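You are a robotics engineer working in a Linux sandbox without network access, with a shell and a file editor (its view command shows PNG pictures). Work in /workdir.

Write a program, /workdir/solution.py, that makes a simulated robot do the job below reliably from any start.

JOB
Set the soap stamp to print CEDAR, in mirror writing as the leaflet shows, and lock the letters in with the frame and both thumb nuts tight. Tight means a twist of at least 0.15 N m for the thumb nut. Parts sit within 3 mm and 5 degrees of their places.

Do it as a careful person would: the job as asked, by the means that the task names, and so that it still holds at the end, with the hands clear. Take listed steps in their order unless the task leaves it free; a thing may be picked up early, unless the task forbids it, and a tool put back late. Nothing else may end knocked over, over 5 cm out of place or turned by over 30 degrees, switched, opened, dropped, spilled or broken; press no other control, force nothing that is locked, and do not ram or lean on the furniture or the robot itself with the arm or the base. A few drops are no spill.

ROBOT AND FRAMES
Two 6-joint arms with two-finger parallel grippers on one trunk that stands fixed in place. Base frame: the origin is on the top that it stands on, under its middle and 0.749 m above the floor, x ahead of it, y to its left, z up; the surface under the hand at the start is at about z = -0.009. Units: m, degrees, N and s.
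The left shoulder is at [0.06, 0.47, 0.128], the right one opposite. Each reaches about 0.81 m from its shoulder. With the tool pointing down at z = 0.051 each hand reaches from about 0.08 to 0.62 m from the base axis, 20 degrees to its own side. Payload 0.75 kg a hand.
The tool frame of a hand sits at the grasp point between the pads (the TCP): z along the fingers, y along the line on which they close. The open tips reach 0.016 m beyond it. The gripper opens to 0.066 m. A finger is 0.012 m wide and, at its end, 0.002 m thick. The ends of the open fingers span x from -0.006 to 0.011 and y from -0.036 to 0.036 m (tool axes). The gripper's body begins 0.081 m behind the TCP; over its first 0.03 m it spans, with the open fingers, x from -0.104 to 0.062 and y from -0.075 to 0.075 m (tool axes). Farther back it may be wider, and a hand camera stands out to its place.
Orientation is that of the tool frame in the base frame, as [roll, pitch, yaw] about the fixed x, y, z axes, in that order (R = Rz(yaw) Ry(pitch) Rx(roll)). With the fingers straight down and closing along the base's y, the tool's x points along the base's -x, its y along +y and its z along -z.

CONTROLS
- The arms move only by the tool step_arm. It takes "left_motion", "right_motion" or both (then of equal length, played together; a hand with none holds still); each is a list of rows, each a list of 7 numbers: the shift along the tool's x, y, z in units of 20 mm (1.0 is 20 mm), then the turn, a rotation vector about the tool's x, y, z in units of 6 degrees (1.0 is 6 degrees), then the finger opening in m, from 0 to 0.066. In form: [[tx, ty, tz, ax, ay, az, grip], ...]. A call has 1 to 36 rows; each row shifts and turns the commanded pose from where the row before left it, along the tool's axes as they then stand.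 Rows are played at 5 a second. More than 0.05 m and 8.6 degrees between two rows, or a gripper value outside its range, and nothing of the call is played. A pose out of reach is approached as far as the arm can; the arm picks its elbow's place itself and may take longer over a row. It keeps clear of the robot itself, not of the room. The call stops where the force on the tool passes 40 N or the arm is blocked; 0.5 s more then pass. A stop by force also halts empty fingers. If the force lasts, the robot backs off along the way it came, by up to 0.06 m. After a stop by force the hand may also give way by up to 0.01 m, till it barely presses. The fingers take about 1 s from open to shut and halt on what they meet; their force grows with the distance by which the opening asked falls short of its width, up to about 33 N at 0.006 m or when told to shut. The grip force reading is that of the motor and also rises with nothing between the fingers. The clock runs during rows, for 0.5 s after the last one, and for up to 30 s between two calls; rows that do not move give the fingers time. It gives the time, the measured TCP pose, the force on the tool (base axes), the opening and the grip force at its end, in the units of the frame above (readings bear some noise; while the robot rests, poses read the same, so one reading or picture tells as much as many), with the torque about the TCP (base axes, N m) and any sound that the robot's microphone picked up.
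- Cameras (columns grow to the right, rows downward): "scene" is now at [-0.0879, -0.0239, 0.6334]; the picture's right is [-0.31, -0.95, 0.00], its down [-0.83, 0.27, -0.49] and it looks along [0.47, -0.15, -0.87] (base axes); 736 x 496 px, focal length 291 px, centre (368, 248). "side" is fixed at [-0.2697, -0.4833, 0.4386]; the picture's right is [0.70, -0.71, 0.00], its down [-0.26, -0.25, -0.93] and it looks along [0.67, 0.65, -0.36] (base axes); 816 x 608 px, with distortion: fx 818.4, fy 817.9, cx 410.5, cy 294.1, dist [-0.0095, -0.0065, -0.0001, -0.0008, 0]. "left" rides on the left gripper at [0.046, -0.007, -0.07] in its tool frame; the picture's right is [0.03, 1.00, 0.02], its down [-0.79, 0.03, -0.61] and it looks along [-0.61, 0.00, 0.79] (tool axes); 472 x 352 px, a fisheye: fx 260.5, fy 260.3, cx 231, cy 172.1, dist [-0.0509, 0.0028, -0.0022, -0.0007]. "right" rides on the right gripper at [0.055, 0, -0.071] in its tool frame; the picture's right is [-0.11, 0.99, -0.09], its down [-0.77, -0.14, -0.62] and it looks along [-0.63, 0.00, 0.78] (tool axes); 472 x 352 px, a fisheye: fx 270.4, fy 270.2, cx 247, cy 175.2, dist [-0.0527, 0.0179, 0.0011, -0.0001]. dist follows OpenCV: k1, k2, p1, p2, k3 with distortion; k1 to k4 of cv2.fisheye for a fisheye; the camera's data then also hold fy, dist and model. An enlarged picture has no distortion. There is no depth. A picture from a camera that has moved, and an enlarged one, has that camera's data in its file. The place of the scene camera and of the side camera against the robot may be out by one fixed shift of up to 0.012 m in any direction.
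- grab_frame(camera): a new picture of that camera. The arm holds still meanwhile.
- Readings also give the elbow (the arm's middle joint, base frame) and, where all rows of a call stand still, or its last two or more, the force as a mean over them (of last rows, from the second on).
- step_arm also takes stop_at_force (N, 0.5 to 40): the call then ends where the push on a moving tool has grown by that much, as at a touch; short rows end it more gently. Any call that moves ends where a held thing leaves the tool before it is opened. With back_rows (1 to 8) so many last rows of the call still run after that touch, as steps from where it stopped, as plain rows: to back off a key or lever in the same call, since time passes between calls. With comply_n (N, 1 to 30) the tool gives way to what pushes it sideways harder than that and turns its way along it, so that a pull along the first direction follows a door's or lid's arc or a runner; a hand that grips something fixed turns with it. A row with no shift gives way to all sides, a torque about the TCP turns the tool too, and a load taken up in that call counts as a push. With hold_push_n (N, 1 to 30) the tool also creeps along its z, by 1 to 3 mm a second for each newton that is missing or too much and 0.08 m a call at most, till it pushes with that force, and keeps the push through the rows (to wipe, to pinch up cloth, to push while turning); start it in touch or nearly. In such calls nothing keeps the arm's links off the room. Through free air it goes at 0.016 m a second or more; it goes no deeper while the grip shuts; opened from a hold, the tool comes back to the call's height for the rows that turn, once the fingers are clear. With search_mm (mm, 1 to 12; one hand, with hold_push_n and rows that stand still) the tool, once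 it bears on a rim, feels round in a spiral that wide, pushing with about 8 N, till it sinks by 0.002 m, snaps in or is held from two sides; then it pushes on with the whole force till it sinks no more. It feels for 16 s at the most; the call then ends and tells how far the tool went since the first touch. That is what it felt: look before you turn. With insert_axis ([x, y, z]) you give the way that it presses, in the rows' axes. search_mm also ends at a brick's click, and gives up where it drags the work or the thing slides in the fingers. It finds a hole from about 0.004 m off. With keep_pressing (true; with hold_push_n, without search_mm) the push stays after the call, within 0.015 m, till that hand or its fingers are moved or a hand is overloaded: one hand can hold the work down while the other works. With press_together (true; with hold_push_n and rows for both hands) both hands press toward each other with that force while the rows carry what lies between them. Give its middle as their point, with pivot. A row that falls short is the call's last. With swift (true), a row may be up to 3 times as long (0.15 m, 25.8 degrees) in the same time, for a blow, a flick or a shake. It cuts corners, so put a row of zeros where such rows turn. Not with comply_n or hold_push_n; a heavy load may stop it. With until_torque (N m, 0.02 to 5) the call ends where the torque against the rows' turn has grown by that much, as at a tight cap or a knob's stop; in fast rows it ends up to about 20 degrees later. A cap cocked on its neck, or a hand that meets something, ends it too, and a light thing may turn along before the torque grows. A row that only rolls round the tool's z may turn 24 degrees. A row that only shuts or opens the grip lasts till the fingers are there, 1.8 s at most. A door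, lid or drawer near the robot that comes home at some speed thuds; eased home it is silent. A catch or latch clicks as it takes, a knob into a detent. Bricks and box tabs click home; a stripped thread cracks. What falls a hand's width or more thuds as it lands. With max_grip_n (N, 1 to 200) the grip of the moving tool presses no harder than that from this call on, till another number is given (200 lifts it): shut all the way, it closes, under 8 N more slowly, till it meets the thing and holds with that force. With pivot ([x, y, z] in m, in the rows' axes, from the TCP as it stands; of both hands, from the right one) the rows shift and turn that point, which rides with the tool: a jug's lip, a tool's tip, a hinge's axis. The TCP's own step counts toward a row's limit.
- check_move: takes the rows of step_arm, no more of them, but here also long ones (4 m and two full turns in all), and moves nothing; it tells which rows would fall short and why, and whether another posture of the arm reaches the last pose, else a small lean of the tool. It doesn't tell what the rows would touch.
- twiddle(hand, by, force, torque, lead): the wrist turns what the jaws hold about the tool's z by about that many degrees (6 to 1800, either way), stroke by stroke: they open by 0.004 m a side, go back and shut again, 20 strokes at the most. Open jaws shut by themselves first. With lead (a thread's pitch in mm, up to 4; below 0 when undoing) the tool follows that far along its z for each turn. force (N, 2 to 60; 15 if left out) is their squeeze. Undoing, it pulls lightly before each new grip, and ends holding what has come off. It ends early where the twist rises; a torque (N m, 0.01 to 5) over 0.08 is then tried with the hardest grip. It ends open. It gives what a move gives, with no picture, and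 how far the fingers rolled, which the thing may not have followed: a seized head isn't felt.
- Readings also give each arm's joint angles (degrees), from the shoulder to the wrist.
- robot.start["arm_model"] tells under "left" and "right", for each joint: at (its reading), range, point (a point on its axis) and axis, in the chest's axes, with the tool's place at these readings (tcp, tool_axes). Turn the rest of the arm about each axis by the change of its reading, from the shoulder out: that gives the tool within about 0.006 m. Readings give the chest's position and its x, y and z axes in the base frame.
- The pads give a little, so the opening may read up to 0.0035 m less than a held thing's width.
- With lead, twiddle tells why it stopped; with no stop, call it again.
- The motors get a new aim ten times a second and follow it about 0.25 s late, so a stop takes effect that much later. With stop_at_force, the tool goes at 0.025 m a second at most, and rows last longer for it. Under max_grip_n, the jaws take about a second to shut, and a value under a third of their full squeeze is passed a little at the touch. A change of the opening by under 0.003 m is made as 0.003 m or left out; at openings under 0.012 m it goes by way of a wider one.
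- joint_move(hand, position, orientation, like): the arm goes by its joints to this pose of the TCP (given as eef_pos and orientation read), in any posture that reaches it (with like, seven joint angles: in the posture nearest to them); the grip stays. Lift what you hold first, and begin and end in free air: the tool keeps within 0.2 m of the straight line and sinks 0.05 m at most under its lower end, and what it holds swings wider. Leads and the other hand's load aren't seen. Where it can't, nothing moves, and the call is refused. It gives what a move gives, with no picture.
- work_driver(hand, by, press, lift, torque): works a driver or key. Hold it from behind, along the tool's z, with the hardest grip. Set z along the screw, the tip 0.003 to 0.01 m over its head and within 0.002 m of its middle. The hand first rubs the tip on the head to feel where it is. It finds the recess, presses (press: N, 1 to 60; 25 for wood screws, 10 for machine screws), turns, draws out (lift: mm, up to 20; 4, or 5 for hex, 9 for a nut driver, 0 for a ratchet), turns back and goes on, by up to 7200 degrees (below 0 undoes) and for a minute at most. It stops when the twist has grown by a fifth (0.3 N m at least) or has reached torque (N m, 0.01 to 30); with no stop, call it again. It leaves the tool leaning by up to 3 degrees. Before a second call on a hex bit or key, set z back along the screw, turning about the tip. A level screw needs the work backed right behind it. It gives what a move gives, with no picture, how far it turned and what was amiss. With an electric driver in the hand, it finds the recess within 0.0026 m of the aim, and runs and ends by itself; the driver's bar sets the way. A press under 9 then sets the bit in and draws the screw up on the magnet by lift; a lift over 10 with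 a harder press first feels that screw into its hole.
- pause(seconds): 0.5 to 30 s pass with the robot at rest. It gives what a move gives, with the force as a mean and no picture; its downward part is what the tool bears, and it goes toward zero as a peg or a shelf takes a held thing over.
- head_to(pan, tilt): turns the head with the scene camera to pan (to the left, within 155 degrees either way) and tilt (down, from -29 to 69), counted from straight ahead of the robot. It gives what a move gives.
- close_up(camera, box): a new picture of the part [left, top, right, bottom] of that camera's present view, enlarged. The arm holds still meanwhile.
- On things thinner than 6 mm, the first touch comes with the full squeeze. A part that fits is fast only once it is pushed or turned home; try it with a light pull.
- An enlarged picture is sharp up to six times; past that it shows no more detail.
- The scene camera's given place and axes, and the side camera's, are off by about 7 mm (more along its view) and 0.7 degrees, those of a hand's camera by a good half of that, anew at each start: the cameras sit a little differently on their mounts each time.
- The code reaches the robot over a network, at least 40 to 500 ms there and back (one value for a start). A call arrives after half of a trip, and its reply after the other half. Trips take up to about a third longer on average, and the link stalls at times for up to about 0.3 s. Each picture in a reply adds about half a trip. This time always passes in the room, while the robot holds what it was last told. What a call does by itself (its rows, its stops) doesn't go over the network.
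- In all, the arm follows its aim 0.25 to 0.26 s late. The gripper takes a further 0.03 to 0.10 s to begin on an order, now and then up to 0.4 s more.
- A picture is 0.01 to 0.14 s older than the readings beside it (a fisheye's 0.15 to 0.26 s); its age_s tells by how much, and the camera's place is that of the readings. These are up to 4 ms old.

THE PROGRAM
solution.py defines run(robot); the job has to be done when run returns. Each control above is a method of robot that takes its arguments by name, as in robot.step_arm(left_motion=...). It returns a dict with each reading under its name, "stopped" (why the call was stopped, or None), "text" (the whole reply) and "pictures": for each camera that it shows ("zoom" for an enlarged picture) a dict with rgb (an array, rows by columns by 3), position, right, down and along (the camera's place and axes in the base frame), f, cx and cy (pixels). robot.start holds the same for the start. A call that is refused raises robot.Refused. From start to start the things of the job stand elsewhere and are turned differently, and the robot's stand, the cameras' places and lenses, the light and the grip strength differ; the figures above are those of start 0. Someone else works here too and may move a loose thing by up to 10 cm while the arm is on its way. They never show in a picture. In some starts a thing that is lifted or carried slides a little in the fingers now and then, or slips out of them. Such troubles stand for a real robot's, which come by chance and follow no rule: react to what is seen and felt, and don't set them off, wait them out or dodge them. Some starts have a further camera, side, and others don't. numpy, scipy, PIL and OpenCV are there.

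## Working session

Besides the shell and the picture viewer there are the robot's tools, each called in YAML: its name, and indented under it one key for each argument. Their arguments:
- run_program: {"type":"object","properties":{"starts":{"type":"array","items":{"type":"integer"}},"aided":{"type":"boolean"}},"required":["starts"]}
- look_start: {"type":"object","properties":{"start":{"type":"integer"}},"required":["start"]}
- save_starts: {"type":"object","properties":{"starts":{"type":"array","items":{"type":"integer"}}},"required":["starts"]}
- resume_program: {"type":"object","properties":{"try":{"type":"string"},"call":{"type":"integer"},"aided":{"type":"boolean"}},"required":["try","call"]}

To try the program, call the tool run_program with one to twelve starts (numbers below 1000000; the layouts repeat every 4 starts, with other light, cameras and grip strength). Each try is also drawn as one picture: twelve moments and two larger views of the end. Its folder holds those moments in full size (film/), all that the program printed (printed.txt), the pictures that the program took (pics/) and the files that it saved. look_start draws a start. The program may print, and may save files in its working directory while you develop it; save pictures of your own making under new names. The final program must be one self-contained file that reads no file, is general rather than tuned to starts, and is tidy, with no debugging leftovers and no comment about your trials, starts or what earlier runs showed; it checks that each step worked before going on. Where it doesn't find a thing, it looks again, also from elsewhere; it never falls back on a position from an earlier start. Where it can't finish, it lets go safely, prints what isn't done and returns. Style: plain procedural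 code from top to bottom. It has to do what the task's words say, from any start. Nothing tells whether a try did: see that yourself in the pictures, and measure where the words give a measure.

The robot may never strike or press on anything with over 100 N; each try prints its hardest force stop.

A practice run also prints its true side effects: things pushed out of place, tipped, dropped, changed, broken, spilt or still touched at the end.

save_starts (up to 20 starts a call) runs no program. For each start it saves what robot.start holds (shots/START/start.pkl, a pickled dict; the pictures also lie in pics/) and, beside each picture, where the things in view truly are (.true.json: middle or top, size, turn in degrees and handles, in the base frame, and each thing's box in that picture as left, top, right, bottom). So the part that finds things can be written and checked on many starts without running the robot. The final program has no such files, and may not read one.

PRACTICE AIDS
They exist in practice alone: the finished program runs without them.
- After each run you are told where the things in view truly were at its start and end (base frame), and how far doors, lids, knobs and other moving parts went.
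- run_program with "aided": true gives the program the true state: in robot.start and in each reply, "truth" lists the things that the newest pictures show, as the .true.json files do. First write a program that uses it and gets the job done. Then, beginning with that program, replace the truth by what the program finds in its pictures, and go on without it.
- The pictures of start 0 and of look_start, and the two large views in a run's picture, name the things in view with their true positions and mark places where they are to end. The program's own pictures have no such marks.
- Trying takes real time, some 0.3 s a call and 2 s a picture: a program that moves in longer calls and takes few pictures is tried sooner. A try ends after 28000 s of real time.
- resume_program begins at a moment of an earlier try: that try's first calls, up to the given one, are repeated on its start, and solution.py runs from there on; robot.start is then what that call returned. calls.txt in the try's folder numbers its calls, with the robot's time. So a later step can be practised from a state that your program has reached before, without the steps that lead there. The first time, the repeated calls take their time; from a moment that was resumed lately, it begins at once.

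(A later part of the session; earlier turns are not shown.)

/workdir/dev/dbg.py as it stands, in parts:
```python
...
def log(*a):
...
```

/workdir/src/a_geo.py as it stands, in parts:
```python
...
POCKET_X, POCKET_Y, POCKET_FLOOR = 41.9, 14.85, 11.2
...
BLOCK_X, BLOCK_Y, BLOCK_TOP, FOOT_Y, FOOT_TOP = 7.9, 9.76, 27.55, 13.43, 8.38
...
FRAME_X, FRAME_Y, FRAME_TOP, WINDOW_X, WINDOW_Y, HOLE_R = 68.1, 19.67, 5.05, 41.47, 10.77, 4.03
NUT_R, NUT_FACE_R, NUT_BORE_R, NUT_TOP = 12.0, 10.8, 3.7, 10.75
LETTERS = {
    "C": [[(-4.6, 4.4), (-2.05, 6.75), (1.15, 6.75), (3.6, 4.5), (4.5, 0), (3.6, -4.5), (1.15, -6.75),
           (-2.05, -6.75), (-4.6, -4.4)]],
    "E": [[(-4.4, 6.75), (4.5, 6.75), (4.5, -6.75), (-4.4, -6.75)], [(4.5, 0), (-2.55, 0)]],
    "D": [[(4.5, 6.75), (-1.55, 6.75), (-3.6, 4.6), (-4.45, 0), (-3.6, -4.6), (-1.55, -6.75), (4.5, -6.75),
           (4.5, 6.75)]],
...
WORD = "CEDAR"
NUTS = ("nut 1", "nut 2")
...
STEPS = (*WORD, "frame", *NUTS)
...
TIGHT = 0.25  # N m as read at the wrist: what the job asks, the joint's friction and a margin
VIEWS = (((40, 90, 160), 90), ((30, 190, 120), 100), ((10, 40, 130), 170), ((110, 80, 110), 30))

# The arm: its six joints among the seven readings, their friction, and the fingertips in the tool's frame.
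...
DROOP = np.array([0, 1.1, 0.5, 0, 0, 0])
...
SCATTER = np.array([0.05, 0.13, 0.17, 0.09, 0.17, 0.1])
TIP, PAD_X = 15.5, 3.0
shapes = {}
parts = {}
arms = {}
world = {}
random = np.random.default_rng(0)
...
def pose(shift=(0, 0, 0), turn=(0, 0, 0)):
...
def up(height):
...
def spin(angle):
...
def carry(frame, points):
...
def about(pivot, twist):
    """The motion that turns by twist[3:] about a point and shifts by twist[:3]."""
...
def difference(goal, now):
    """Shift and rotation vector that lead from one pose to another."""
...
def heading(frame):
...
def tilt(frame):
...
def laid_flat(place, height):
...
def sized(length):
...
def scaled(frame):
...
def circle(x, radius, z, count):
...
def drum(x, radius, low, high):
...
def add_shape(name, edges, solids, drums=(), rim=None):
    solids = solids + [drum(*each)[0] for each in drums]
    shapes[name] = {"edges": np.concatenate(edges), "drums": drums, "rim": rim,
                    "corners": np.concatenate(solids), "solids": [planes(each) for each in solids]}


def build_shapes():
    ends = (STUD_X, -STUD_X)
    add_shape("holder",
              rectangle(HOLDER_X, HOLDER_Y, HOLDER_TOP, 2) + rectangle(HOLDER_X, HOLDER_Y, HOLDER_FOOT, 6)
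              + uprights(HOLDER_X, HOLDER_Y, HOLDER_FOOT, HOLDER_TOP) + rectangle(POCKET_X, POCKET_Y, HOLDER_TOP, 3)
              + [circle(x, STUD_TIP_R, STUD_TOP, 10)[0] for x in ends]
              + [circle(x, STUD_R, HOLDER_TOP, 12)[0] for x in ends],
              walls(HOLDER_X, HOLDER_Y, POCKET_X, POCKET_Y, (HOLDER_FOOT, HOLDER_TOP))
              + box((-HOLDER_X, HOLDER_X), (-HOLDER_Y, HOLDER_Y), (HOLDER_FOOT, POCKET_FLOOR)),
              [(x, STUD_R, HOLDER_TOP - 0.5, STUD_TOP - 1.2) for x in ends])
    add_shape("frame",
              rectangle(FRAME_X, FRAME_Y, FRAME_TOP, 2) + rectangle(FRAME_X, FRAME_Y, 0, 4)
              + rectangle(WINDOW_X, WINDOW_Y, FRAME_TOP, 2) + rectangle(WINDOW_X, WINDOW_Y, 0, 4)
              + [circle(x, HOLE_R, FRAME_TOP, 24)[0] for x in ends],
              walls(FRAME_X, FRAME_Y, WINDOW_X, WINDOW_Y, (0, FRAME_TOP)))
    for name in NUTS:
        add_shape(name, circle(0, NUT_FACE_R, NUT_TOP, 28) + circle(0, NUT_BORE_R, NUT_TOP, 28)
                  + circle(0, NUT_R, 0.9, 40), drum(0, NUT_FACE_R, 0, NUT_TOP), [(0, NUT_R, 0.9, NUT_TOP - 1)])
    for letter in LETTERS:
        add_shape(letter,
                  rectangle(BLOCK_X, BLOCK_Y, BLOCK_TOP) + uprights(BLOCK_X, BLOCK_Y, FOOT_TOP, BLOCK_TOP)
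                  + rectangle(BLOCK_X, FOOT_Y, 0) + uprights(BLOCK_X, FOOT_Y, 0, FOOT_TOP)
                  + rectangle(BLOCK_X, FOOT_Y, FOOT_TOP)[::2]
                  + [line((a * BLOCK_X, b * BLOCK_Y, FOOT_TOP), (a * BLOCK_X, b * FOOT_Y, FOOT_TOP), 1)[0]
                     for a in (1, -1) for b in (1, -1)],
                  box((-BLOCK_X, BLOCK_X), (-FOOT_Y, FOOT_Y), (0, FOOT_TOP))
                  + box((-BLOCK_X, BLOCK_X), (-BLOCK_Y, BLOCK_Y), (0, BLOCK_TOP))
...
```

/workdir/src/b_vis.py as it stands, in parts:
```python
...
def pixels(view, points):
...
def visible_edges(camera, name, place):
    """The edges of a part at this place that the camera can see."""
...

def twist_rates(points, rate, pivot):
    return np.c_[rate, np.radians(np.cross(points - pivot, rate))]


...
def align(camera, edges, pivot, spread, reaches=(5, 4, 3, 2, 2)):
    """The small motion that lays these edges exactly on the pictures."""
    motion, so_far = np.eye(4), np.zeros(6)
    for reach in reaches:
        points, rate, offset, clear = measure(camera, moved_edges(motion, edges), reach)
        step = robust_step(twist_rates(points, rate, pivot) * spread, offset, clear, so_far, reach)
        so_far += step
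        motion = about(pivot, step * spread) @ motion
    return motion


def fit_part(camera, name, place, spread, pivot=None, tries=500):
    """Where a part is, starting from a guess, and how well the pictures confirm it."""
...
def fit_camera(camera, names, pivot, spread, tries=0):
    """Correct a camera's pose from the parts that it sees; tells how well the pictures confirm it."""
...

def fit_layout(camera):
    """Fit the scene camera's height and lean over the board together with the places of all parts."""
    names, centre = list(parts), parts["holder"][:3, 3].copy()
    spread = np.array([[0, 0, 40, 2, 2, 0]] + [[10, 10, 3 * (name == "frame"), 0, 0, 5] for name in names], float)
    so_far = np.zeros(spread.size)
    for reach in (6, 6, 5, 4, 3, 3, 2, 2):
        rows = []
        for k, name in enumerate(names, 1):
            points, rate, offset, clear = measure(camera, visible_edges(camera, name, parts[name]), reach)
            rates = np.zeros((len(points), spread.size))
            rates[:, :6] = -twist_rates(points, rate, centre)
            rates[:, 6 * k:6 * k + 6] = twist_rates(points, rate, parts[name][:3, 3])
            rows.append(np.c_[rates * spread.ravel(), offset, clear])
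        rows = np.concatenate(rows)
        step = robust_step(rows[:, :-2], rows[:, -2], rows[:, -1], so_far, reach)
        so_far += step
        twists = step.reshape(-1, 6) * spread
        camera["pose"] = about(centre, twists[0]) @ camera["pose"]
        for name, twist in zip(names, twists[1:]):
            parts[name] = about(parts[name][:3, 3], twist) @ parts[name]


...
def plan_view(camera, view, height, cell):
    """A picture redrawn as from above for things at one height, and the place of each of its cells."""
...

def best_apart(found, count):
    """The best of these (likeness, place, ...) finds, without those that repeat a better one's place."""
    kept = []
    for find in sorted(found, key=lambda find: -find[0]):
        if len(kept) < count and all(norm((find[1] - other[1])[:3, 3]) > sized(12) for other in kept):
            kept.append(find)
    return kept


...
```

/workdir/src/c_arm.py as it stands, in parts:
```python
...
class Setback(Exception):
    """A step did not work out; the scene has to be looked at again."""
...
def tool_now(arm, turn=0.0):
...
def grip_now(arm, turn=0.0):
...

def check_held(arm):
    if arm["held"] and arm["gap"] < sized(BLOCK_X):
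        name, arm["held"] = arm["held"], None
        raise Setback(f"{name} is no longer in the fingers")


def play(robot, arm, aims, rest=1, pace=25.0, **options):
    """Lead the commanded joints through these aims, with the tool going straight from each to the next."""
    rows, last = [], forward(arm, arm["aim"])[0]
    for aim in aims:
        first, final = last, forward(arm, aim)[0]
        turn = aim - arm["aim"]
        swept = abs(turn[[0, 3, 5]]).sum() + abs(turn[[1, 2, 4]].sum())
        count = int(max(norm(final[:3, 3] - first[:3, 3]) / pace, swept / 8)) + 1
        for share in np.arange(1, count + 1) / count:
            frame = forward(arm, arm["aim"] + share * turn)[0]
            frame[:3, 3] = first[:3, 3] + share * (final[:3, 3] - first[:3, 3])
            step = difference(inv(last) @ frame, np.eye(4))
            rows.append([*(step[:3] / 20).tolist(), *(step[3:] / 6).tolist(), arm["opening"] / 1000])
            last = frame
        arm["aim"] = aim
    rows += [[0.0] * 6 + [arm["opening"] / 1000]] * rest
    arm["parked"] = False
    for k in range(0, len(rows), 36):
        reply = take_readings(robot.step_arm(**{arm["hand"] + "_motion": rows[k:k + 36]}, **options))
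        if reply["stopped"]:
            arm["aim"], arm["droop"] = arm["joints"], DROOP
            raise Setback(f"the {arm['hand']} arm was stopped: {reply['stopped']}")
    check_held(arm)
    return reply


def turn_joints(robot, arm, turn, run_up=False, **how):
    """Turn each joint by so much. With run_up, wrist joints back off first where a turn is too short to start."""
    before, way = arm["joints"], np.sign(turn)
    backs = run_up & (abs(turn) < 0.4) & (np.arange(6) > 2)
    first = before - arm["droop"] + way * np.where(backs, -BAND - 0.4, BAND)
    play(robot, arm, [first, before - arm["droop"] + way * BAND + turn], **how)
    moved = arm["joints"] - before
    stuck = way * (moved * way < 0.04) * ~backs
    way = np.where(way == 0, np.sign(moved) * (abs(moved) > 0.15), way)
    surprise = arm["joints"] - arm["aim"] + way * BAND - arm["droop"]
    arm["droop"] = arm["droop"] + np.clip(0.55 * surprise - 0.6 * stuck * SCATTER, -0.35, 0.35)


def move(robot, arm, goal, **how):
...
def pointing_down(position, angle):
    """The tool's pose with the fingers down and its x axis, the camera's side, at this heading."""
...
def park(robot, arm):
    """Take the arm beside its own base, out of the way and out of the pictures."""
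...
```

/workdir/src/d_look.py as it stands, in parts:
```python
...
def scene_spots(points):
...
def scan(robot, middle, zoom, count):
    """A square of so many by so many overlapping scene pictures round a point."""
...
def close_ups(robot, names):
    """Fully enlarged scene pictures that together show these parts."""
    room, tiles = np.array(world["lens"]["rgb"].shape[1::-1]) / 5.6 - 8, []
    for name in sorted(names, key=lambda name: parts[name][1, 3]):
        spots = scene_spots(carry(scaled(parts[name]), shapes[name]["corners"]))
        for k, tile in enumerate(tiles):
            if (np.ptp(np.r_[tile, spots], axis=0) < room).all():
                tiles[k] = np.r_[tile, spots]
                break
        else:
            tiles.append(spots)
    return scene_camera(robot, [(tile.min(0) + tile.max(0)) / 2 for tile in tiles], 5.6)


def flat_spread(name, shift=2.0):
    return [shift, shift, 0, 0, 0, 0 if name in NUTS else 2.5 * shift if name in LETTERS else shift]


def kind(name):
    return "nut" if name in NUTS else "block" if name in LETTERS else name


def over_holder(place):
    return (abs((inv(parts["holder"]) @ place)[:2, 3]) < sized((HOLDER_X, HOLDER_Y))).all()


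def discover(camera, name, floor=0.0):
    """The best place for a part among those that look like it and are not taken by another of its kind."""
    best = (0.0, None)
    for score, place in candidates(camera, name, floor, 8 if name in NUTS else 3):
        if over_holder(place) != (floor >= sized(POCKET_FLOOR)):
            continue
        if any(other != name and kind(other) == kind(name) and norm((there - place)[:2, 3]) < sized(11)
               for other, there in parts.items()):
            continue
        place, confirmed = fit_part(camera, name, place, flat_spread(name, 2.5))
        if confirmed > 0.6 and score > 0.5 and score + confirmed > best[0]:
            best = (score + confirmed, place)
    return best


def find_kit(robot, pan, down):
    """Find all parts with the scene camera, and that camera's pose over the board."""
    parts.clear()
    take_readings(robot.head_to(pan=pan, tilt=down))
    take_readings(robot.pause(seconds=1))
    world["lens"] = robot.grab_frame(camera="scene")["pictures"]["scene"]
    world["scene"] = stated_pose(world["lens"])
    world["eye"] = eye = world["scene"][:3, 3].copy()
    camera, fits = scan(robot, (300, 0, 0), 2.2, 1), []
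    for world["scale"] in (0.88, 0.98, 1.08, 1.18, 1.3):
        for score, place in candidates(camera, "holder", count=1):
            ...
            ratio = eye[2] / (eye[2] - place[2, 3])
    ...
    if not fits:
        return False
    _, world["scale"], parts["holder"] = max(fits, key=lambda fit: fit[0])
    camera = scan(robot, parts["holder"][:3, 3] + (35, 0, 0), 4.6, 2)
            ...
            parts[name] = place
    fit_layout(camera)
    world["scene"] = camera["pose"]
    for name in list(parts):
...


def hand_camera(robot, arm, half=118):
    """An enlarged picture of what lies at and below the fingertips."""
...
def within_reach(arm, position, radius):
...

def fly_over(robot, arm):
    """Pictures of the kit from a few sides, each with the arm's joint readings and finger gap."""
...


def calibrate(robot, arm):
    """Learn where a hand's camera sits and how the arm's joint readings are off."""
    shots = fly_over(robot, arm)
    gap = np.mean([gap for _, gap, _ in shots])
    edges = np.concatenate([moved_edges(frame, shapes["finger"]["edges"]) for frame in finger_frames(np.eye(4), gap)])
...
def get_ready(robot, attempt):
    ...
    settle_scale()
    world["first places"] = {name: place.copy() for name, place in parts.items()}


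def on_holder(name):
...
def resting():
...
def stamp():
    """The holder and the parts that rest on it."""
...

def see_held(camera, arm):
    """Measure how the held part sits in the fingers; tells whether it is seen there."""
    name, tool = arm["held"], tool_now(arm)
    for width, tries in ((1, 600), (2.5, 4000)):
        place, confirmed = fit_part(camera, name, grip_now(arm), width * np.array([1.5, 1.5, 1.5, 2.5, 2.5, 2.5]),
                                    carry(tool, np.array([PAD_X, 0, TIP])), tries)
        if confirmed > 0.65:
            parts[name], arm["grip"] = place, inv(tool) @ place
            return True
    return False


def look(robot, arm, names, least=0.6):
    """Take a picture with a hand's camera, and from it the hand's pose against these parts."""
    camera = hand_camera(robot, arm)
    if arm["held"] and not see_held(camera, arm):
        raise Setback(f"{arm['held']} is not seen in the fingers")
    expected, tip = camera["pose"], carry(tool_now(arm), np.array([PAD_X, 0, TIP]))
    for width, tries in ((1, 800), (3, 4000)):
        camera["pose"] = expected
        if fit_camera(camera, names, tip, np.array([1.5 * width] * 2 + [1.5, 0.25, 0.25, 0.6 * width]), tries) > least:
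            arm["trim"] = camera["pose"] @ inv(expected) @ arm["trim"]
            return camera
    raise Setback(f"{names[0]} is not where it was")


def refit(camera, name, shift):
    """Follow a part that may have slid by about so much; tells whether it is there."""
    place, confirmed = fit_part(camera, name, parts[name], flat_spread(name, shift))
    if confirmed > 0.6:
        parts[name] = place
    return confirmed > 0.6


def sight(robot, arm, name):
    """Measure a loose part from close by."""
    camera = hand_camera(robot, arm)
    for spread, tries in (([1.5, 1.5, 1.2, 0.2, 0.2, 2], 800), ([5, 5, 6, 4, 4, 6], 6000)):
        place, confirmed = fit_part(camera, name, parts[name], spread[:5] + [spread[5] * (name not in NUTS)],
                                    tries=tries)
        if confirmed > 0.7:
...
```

```bash
cd /workdir && cp -r src src_021 && python - <<'E'
def sub(path, old, new):
    s=open(path).read(); assert s.count(old)==1, (path, old[:60], s.count(old)); open(path,'w').write(s.replace(old,new))
def between(path, a, b, new):
    s=open(path).read(); i=s.index(a); j=s.index(b,i) if b else len(s); open(path,'w').write(s[:i]+new+s[j:])
A,B,C,D='src/a_geo.py','src/b_vis.py','src/c_arm.py','src/d_look.py'

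sub(A,'''    shapes[name] = {"edges": np.concatenate(edges), "drums": drums, "rim": rim,
''','''    shapes[name] = {"edges": np.concatenate(edges), "drums": drums, "rim": rim, "hulls": solids,
''')
sub(A,'''        add_shape(name, circle(0, NUT_FACE_R, NUT_TOP, 28) + circle(0, NUT_BORE_R, NUT_TOP, 28)
                  + circle(0, NUT_R, 0.9, 40), drum(0, NUT_FACE_R, 0, NUT_TOP), [(0, NUT_R, 0.9, NUT_TOP - 1)])
''','''        faces = [circle(0, radius, z, 28)[0] for radius in (NUT_FACE_R, NUT_BORE_R) for z in (0, NUT_TOP)]
        add_shape(name, faces + circle(0, NUT_R, 0.9, 40), drum(0, NUT_FACE_R, 0, NUT_TOP),
                  [(0, NUT_R, 0.9, NUT_TOP - 1)])
''')
sub(A,'''def build_shapes():''','''def kind(name):
    return "nut" if name in NUTS else "block" if name in LETTERS else name


def corners_of(name, place):
    return carry(scaled(place), shapes[name]["corners"])


def lowest(name, place):
    return corners_of(name, place)[:, 2].min()


def build_shapes():''')
sub(A,'''VIEWS = (((40, 90, 160), 90), ((30, 190, 120), 100), ((10, 40, 130), 170), ((110, 80, 110), 30))
''','''LEAN = 40.0  # the steepest lean of a hand that keeps its body off the board

# Where the left hand takes pictures, as its place against what it looks at and its heading.
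KIT_VIEWS = (((40, 90, 160), 90), ((30, 190, 120), 100), ((10, 40, 130), 170), ((110, 80, 110), 30))
PART_VIEWS = (((0, 0, 90), 20), ((0, 0, 75), 100), ((0, 0, 90), 180))

# Ways to hold a part that lies astray: the turn that lays the line between the pads along y, a point on that
# line, half the width there, and how many mm the fingertips may reach past the point.
HOLDS = {
    "block": [((0, 0, 0), (0, 0, 19), BLOCK_Y, (5, 1, -2.5)), ((0, 0, 90), (0, 0, 16), BLOCK_X, (5, 0, -5))],
    "nut": [((0, 0, 0), (0, 0, NUT_TOP / 2), NUT_R, (3, 0)), ((90, 0, 0), (0, 0, NUT_TOP / 2), NUT_TOP / 2, (0, -5))],
    "frame": [((0, 0, 0), (0, (FRAME_Y + WINDOW_Y) / 2, FRAME_TOP / 2), (FRAME_Y - WINDOW_Y) / 2, (3, 1.5)),
              ((90, 0, 0), (0, (FRAME_Y + WINDOW_Y) / 2, FRAME_TOP / 2), FRAME_TOP / 2, (4, 1))],
}
''')

sub(B,'''def twist_rates(''','''def twist_rates(''')
s=open(B).read()
s+='''

def colour_clue(view, name):
    """For each pixel, from 1 where it has the colour of this part to -1; the green board is the yardstick."""
    logs = cv2.GaussianBlur(np.log(view["rgb"].astype(np.float32) + 15), (0, 0), 1)
    shades = np.dstack([logs.mean(2), logs[..., 0] - logs[..., 1], logs[..., 1] - logs[..., 2]])
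    board = np.median(shades[shades[..., 1] <= np.percentile(shades[..., 1], 15)], axis=0)
    light, red, yellow = cv2.split(shades - np.clip(board, (0, -0.4, -0.1), (9, -0.05, 0.2)))
    margins = {"block": [yellow - 0.3, 0.5 - red + yellow / 4], "nut": [red - yellow / 4 - 0.5],
               "frame": [light - 0.05, 2 * red - 0.18, 0.7 - 2 * red, 0.2 - 2 * yellow]}
    return np.clip(10 * np.min(margins[kind(name)], axis=0), -1, 1)


def silhouette(view, to_camera, name):
    mask = np.zeros(view["size"][::-1], np.uint8)
    for hull in shapes[name]["hulls"]:
        spots = np.clip(pixels(view, carry(to_camera, hull)), -5000, 5000)
        cv2.fillConvexPoly(mask, cv2.convexHull((spots * 16).astype(np.int32)), 1, shift=4)
    return mask.view(bool)


def fresh_clue(camera, view, name):
    """The colour clue, less what the known parts and the fingers account for."""
    clue = colour_clue(view, name)
    for other, place in parts.items():
        covered = silhouette(view, inv(camera["pose"]) @ scaled(place), other)
        clue[covered] = np.clip(clue[covered], -0.3, 0.1 if kind(other) == kind(name) else 1)
    for finger in camera["fingers"]:
        clue[silhouette(view, finger, "finger")] = 0
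    return clue


def colour_patches(camera, name):
    """Places of the largest fresh patches of a part's colour, with the share of its size that they fill."""
    found, reach = [], 14 if name == "frame" else 4
    for view in camera["views"]:
        _, grid, valid = plan_view(camera, view, 15, sized(2))
        spots = pixels(view, carry(inv(camera["pose"]), grid)).astype(np.float32)
        plan = cv2.remap(np.maximum(fresh_clue(camera, view, name), 0), spots, None, cv2.INTER_LINEAR,
                         borderMode=cv2.BORDER_REPLICATE)
        share = (cv2.GaussianBlur(plan, (0, 0), reach) - 1.5 * cv2.GaussianBlur(plan, (0, 0), 3 * reach)) * valid
        peaks = (share == cv2.dilate(share, np.ones((21, 21)))) & (share > 0.08)
        found += [(score, pose(point)) for score, point in zip(share[peaks], grid[peaks])]
    return best_apart(found, 30)


def outline_fits(cameras, name, middle):
    """Poses near a point, any way up, in which a part's outline covers its colour in all these pictures."""
    corners, crops = sized(shapes[name]["corners"]), []
    centre = corners.mean(0)
    for camera in cameras:
        view, to_camera = camera["views"][0], inv(camera["pose"])
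        local = carry(to_camera, middle)
        zoom = 60 * local[2] / view["f"] / (norm(corners - centre, axis=1).max() + 35)
        shift = 60 - zoom * pixels(view, local)
        clue = cv2.GaussianBlur(fresh_clue(camera, view, name), (0, 0), 1 / zoom)
        crops.append({"clue": cv2.warpAffine(clue, np.c_[zoom * np.eye(2), shift], (120, 120)), "size": (120, 120),
                      "f": zoom * view["f"], "centre": zoom * view["centre"] + shift, "to camera": to_camera})

    def rated(place):
        cover = sum(crop["clue"][silhouette(crop, crop["to camera"] @ scaled(place), name)].sum() for crop in crops)
        return cover, place

    fits = [rated(pose(middle + random.normal(size=3) * 8, turn) @ pose(-centre))
            for turn in Rotation.from_quat(random.normal(size=(80, 4))).as_rotvec(degrees=True)]
    for stride, keep in ((6, 60), (4, 40), (2, 20), (1, 12)):
        for k, _ in itertools.product(range(len(fits)), range(70)):
            twist = random.normal(size=6) * random.random(6) * stride * (1, 1, 1, 6, 6, 6)
            trial = rated(about(carry(fits[k][1], centre), twist) @ fits[k][1])
            fits[k] = max(fits[k], trial, key=first)
        fits = sorted(fits, key=first)[-keep:]
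    return [(cover / max(fits[-1][0], 1), place) for cover, place in fits]
'''
s=s.replace('''def best_apart(found, count):''','''def first(row):
    return row[0]


def best_apart(found, count):''').replace("sorted(found, key=lambda find: -find[0])","sorted(found, key=first, reverse=True)")
open(B,'w').write(s)

between(C,'def check_held(arm):','def play(','''def lose(name, how):
    """Strike a part from the map, so that it is sought anew."""
    parts.pop(name, None)
    raise Setback(f"{name} {how}")


def check_held(arm, stopped=""):
    if arm["held"] and (arm["gap"] < 0.4 * arm["width"] or "left the tool" in stopped):
        arm["held"] = None
        lose(arm["part"], "slipped out of the fingers")


''')
sub(C,'''            arm["aim"], arm["droop"] = arm["joints"], DROOP
            raise''','''            arm["aim"], arm["droop"] = arm["joints"], DROOP
            check_held(arm, reply["stopped"])
            raise''')
sub(C,'''    arm["droop"] = arm["droop"] + np.clip(0.55 * surprise - 0.6 * stuck * SCATTER, -0.35, 0.35)
''','''    change = np.clip(0.55 * surprise - 0.6 * stuck * SCATTER, -0.35, 0.35)
    arm["droop"] = np.clip(arm["droop"] + change, DROOP - 1.5, DROOP + 1.5)
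''')

sub(D,'''def kind(name):
    return "nut" if name in NUTS else "block" if name in LETTERS else name


''','')
sub(D,'''scene_spots(carry(scaled(parts[name]), shapes[name]["corners"]))''','''scene_spots(corners_of(name, parts[name]))''')
sub(D,'''    return [shift, shift, 0, 0, 0, 0 if name in NUTS else 2.5 * shift if name in LETTERS else shift]''',
'''    return np.array([shift, shift, 0, 0, 0, 0 if name in NUTS else 2.5 * shift if name in LETTERS else shift])''')
between(D,'def discover(','def find_kit(','''def discover(camera, name, floor=0.0):
    """The best place on the board for an upright part, of those that look like it and are not taken."""
    best = (0.0, None)
    for score, place in candidates(camera, name, floor, 8 if name in NUTS else 3):
        taken = any(kind(other) == kind(name) and norm((there - place)[:2, 3]) < sized(11)
                    for other, there in parts.items())
        if not (taken or over_holder(place) or place[0, 3] > world["far edge"]):
            place, confirmed = fit_part(camera, name, place, flat_spread(name, 2.5))
            if confirmed > 0.6 and score > 0.5:
                best = max(best, (score + confirmed, place), key=first)
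    return best


''')
sub(D,'''    parts.clear()
''','''    parts.clear()
    world["far edge"] = np.inf
''')
sub(D,'max(fits, key=lambda fit: fit[0])','max(fits, key=first)')
between(D,'def fly_over(','def calibrate(','''def fly_over(robot, arm, middle, views):
    """Pictures of a point from a few sides, each with the arm's joint readings and finger gap."""
    shots, arm["grip"], arm["opening"] = [], np.eye(4), 50.0
    for (x, y, z), angle in views:
        position = within_reach(arm, middle + (x, y * arm["side"], z), 520)
        move(robot, arm, pointing_down(position, angle * arm["side"]), rest=3)
        shots.append((arm["joints"], arm["gap"], hand_camera(robot, arm, 140)))
    return shots


''')
sub(D,'''    shots = fly_over(robot, arm)
    gap''','''    shots = fly_over(robot, arm, parts["holder"][:3, 3], KIT_VIEWS)
    gap''')
sub(D,'''    world["first places"] = {name: place.copy() for name, place in parts.items()}
''','''    world["first places"] = {name: place.copy() for name, place in parts.items()}
    world["far edge"] = max(place[0, 3] for place in parts.values()) + 110  # the leaflet stands beyond
''')
between(D,'def see_held(',None,'''def see_held(camera, arm):
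    """Measure how the held part sits in the fingers; tells whether it is seen there."""
    name, tool = arm["held"], tool_now(arm)
    for shift, turn, tries in ((1.5, 2.5, 600), (4, 6, 4000), (4, 14, 12000)):
        place, confirmed = fit_part(camera, name, grip_now(arm), np.repeat([shift, turn], 3),
                                    carry(tool, np.array([PAD_X, 0, TIP])), tries)
        if confirmed > 0.65:
            parts[name], arm["grip"] = place, inv(tool) @ place
            return True
    return False


def look(robot, arm, names, least=0.6):
    """Take a picture with a hand's camera, and from it the hand's pose against these parts."""
    camera = hand_camera(robot, arm)
    if arm["held"] and not see_held(camera, arm):
        raise Setback(f"{arm['held']} is not seen in the fingers")
    tip, fits = carry(tool_now(arm), np.array([PAD_X, 0, TIP])), []
    for shift, tries in ((1.5, 800), (4.5, 4000)):
        trial = dict(camera)
        fits.append((fit_camera(trial, names, tip, np.array([shift, shift, 1.5, 0.1, 0.1, 0.4 * shift]), tries), trial))
        if fits[-1][0] > 0.8:
            break
    confirmed, fitted = max(fits, key=first)
    if confirmed < least:
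        raise Setback(f"{names[0]} is not where it was")
    arm["trim"] = fitted["pose"] @ inv(camera["pose"]) @ arm["trim"]
    return fitted


def refit(camera, name, shift):
    """Follow a part that may have slid by about so much."""
    place, confirmed = fit_part(camera, name, parts[name], flat_spread(name, shift))
    if confirmed > 0.6:
        parts[name] = place


def inspect(robot, arm):
    """Measure the hand and the parts on the holder against the holder itself."""
    camera = look(robot, arm, stamp(), 0.45)
    rough = camera["pose"]
    fit_together(camera, {name: flat_spread(name, 0.3) for name in stamp()[1:]} | {"holder": np.zeros(6)},
                 [0.5, 0.5, 0.5, 0.1, 0.1, 0.3], (4, 4, 3, 2, 2))
    arm["trim"] = camera["pose"] @ inv(rough) @ arm["trim"]
    for name in stamp()[1:]:
        refit(camera, name, 0.8)


def sight(robot, arm, name):
    """Measure a loose part from close by."""
    camera, doubt = hand_camera(robot, arm), 2 if tilt(parts[name]) > 3 else 0.2
    for spread, tries in (([1.5, 1.5, 1.2, doubt, doubt, 2], 800), ([5, 5, 6, 4, 4, 6], 6000)):
        spread[5] *= name not in NUTS or doubt > 1
        place, confirmed = fit_part(camera, name, parts[name], spread, tries=tries)
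        if confirmed > 0.7:
            parts[name] = place
            return
    lose(name, "is not where it was")


# ---------------------------------------------------------------- seeking what has moved or fallen

def views_from_above(robot, arm, middle, views):
    cameras = [camera for _, _, camera in fly_over(robot, arm, middle, views)]
    park(robot, arm)
    for camera in cameras:
        trial = dict(camera)
        if fit_camera(trial, resting(), middle, np.array([2, 2, 1.5, 0.1, 0.1, 0.5]), 800) > 0.6:
            camera["pose"] = trial["pose"]
    return cameras


def free_arms():
    return [arm for arm in arms.values() if not arm["held"]]


def wider_views(robot):
    """Ever wider pictures of the table, then those of the hands from above."""
    middle = world["first places"]["holder"][:3, 3]
    for zoom, count in ((4.6, 2), (4.2, 3)):
        yield scan(robot, middle + (35, 0, 0), zoom, count)
    for arm in free_arms():
        yield from views_from_above(robot, arm, middle, KIT_VIEWS)


def fit_stamp(camera, guess, shift):
    """How well the pictures show the holder and all that is on it near a guessed place, and that place."""
    old = parts["holder"]
    trial = dict(camera, pose=old @ inv(guess) @ camera["pose"])
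    confirmed = fit_camera(trial, stamp(), old[:3, 3], flat_spread("holder", shift), 1000)
    return confirmed, camera["pose"] @ inv(trial["pose"]) @ old


def follow_stamp(robot, camera):
    """Move the holder on the map, with all that is on it, to where it is seen."""
    old = parts["holder"]
    best = fit_stamp(camera, old, 2.5)
    for k, wider in enumerate(wider_views(robot) if best[0] < 0.75 else ()):
        guesses = [place @ spin(angle) for _, place in candidates(wider, "holder") for angle in (0, 180)]
        guesses += [laid_flat(place @ inv(on_holder(letter)), 0) for letter in stamp() if letter in WORD
                    for _, place in candidates(wider, letter, float(sized(POCKET_FLOOR)), 1)]
        for guess in guesses:
            if guess[:3, 0] @ old[:3, 0] > 0 and guess[0, 3] < world["far edge"]:
                best = max(best, fit_stamp(wider, guess, 3), key=first)
        if best[0] > (0.45 if k else 0.75):
            break
    if best[0] < 0.45:
        raise Setback("the holder is not found")
    parts.update({name: best[1] @ on_holder(name) for name in stamp()})


def missing():
    return [name for name in world["first places"] if name not in parts]


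def find_upright(camera, name):
    floors = [0.0, world["first places"][name][2, 3]] if name == "frame" else [0.0]
    merit, place = max((discover(camera, name, floor) for floor in floors), key=first)
    if merit > 1.4:
        parts[name] = place


def fit_from_sides(cameras, name, place):
    """How well these cameras' pictures confirm a part near this pose, and the pose that they give."""
    for tries in (300, 0):
        supports = []
        for camera in cameras:
            place, confirmed = fit_part(camera, name, place, np.repeat([1, 3] if tries else [0.3, 0.5], 3),
                                        corners_of(name, place).mean(0), tries)
            supports.append(confirmed)
    return np.mean(supports), place


def identify_stray(cameras, name, middle):
    """Put on the map a missing part of this one's kind that lies near a point, any way up."""
    fits = []
    for cover, place in outline_fits(cameras, name, middle):
        if name not in LETTERS and place[2, 2] < 0:
            place = place @ about(sized(shapes[name]["corners"].mean(0)), np.array([0, 0, 0, 180, 0, 0]))
        confirmed, place = fit_from_sides(cameras[1:], name, place)
        fits.append((confirmed + cover / 2, place))
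    place = max(fits, key=first)[1]
    confirmed, place, name = max([(*fit_from_sides(cameras[1:], other, place @ spin(angle)), other)
                                  for other in missing() if kind(other) == kind(name) for angle in (0, 180)], key=first)
    if confirmed > 0.6:
        parts[name] = place if tilt(place) > 3 else laid_flat(place, place[2, 3])
    return confirmed > 0.6


def find_stray(robot, camera, name):
    """Look closely at fresh patches of a part's colour."""
    patches = [place[:3, 3] for _, place in colour_patches(camera, name) if 100 < place[0, 3] < world["far edge"]]
    for middle in patches[:2]:
        arm = min(free_arms(), key=lambda arm: norm(middle - arm["points"][0]))
        cameras = [scan(robot, middle, 5.6, 1)] + views_from_above(robot, arm, middle, PART_VIEWS)
        if identify_stray(cameras, name, middle):
            return


def seek(robot):
    """Search for the missing parts, first upright on the board, then lying anyhow."""
    for camera in wider_views(robot) if missing() else ():
        for name in missing():
            find_upright(camera, name)
        for name in missing():
            find_stray(robot, camera, name)
        if not missing():
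            return


def survey(robot, locked=()):
    """Check with the scene camera that each part that can move is where it was, and seek those that are not."""
    for name in resting():
        if tilt(parts[name]) > 5:
            del parts[name]
    camera, old = close_ups(robot, resting()), parts["holder"]
    follow_stamp(robot, camera)
    if norm(difference(parts["holder"], old)) > 3:
        camera = close_ups(robot, resting())
    unsure = [name for name in resting()[1:] if name not in locked]
    seek(robot)
    sought = missing()
    for name in unsure:
        place, confirmed = fit_part(camera, name, parts[name], flat_spread(name, 1.5))
        if confirmed < 0.65 and len(visible_edges(camera, name, parts[name])) > 25:
            del parts[name]
        elif name not in stamp() or norm(difference(place, parts[name])[:2]) > 2:
            parts[name] = place
    if missing() != sought:
        seek(robot)
    for name in missing():
        if name in STEPS:
            raise Setback(f"{name} is not found")
        del world["first places"][name]
''')
between(B,'def fit_layout(','    so_far = np.zeros(spread.size)','''def fit_together(camera, spreads, own_spread, reaches):
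    """Fit a camera's pose together with the places of parts, each of which may be off by about its spread."""
    names, centre = list(spreads), parts["holder"][:3, 3].copy()
    spread = np.array([own_spread, *spreads.values()], float)
''')
sub(B,'for reach in (6, 6, 5, 4, 3, 3, 2, 2):','for reach in reaches:')
sub(D,'''    fit_layout(camera)
''','''    fit_together(camera, {name: [10, 10, 3 * (name == "frame"), 0, 0, 5] for name in parts}, [0, 0, 40, 2, 2, 0],
                 (6, 6, 5, 4, 3, 3, 2, 2))
''')
open('dev/ed.py','w').write('''def sub(path, old, new):
    s=open(path).read(); assert s.count(old)==1, (path, old[:60], s.count(old)); open(path,'w').write(s.replace(old,new))
def between(path, a, b, new):
    s=open(path).read(); i=s.index(a); j=s.index(b,i) if b else len(s); open(path,'w').write(s[:i]+new+s[j:])
A,B,C,D,E,F=['src/'+n+'.py' for n in 'a_geo b_vis c_arm d_look e_plan f_job'.split()]
''')
E
python --version; cat dev/t2.py
```

```text
Python 3.13.15
exec(open('/workdir/dev/off.py').read())
p, a, w, n = pickle.load(open(f'runs/011_start0/state_C.pkl', 'rb')); arms.update(a); world.update(w); world['tight'] = []
for shift in ((0, 0, 0), (-20, 110, 0), (30, -130, 0)):
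    parts.clear(); parts.update({k: pose(shift) @ v for k, v in p.items()}); world['first places'] = dict(parts)
    for name in STEPS:
        t = time.time()
        try: arm, grip, s, e = plan(name, goals_of(name))
        except Setback as x: print(x); continue
        print(shift, name, arm['hand'], 'lean', round(180 - tilt(grip)), s[:3, 3], round(heading(s @ inv(grip))), e[:3, 3], round(heading(e @ inv(grip))), round(time.time() - t, 1))
```

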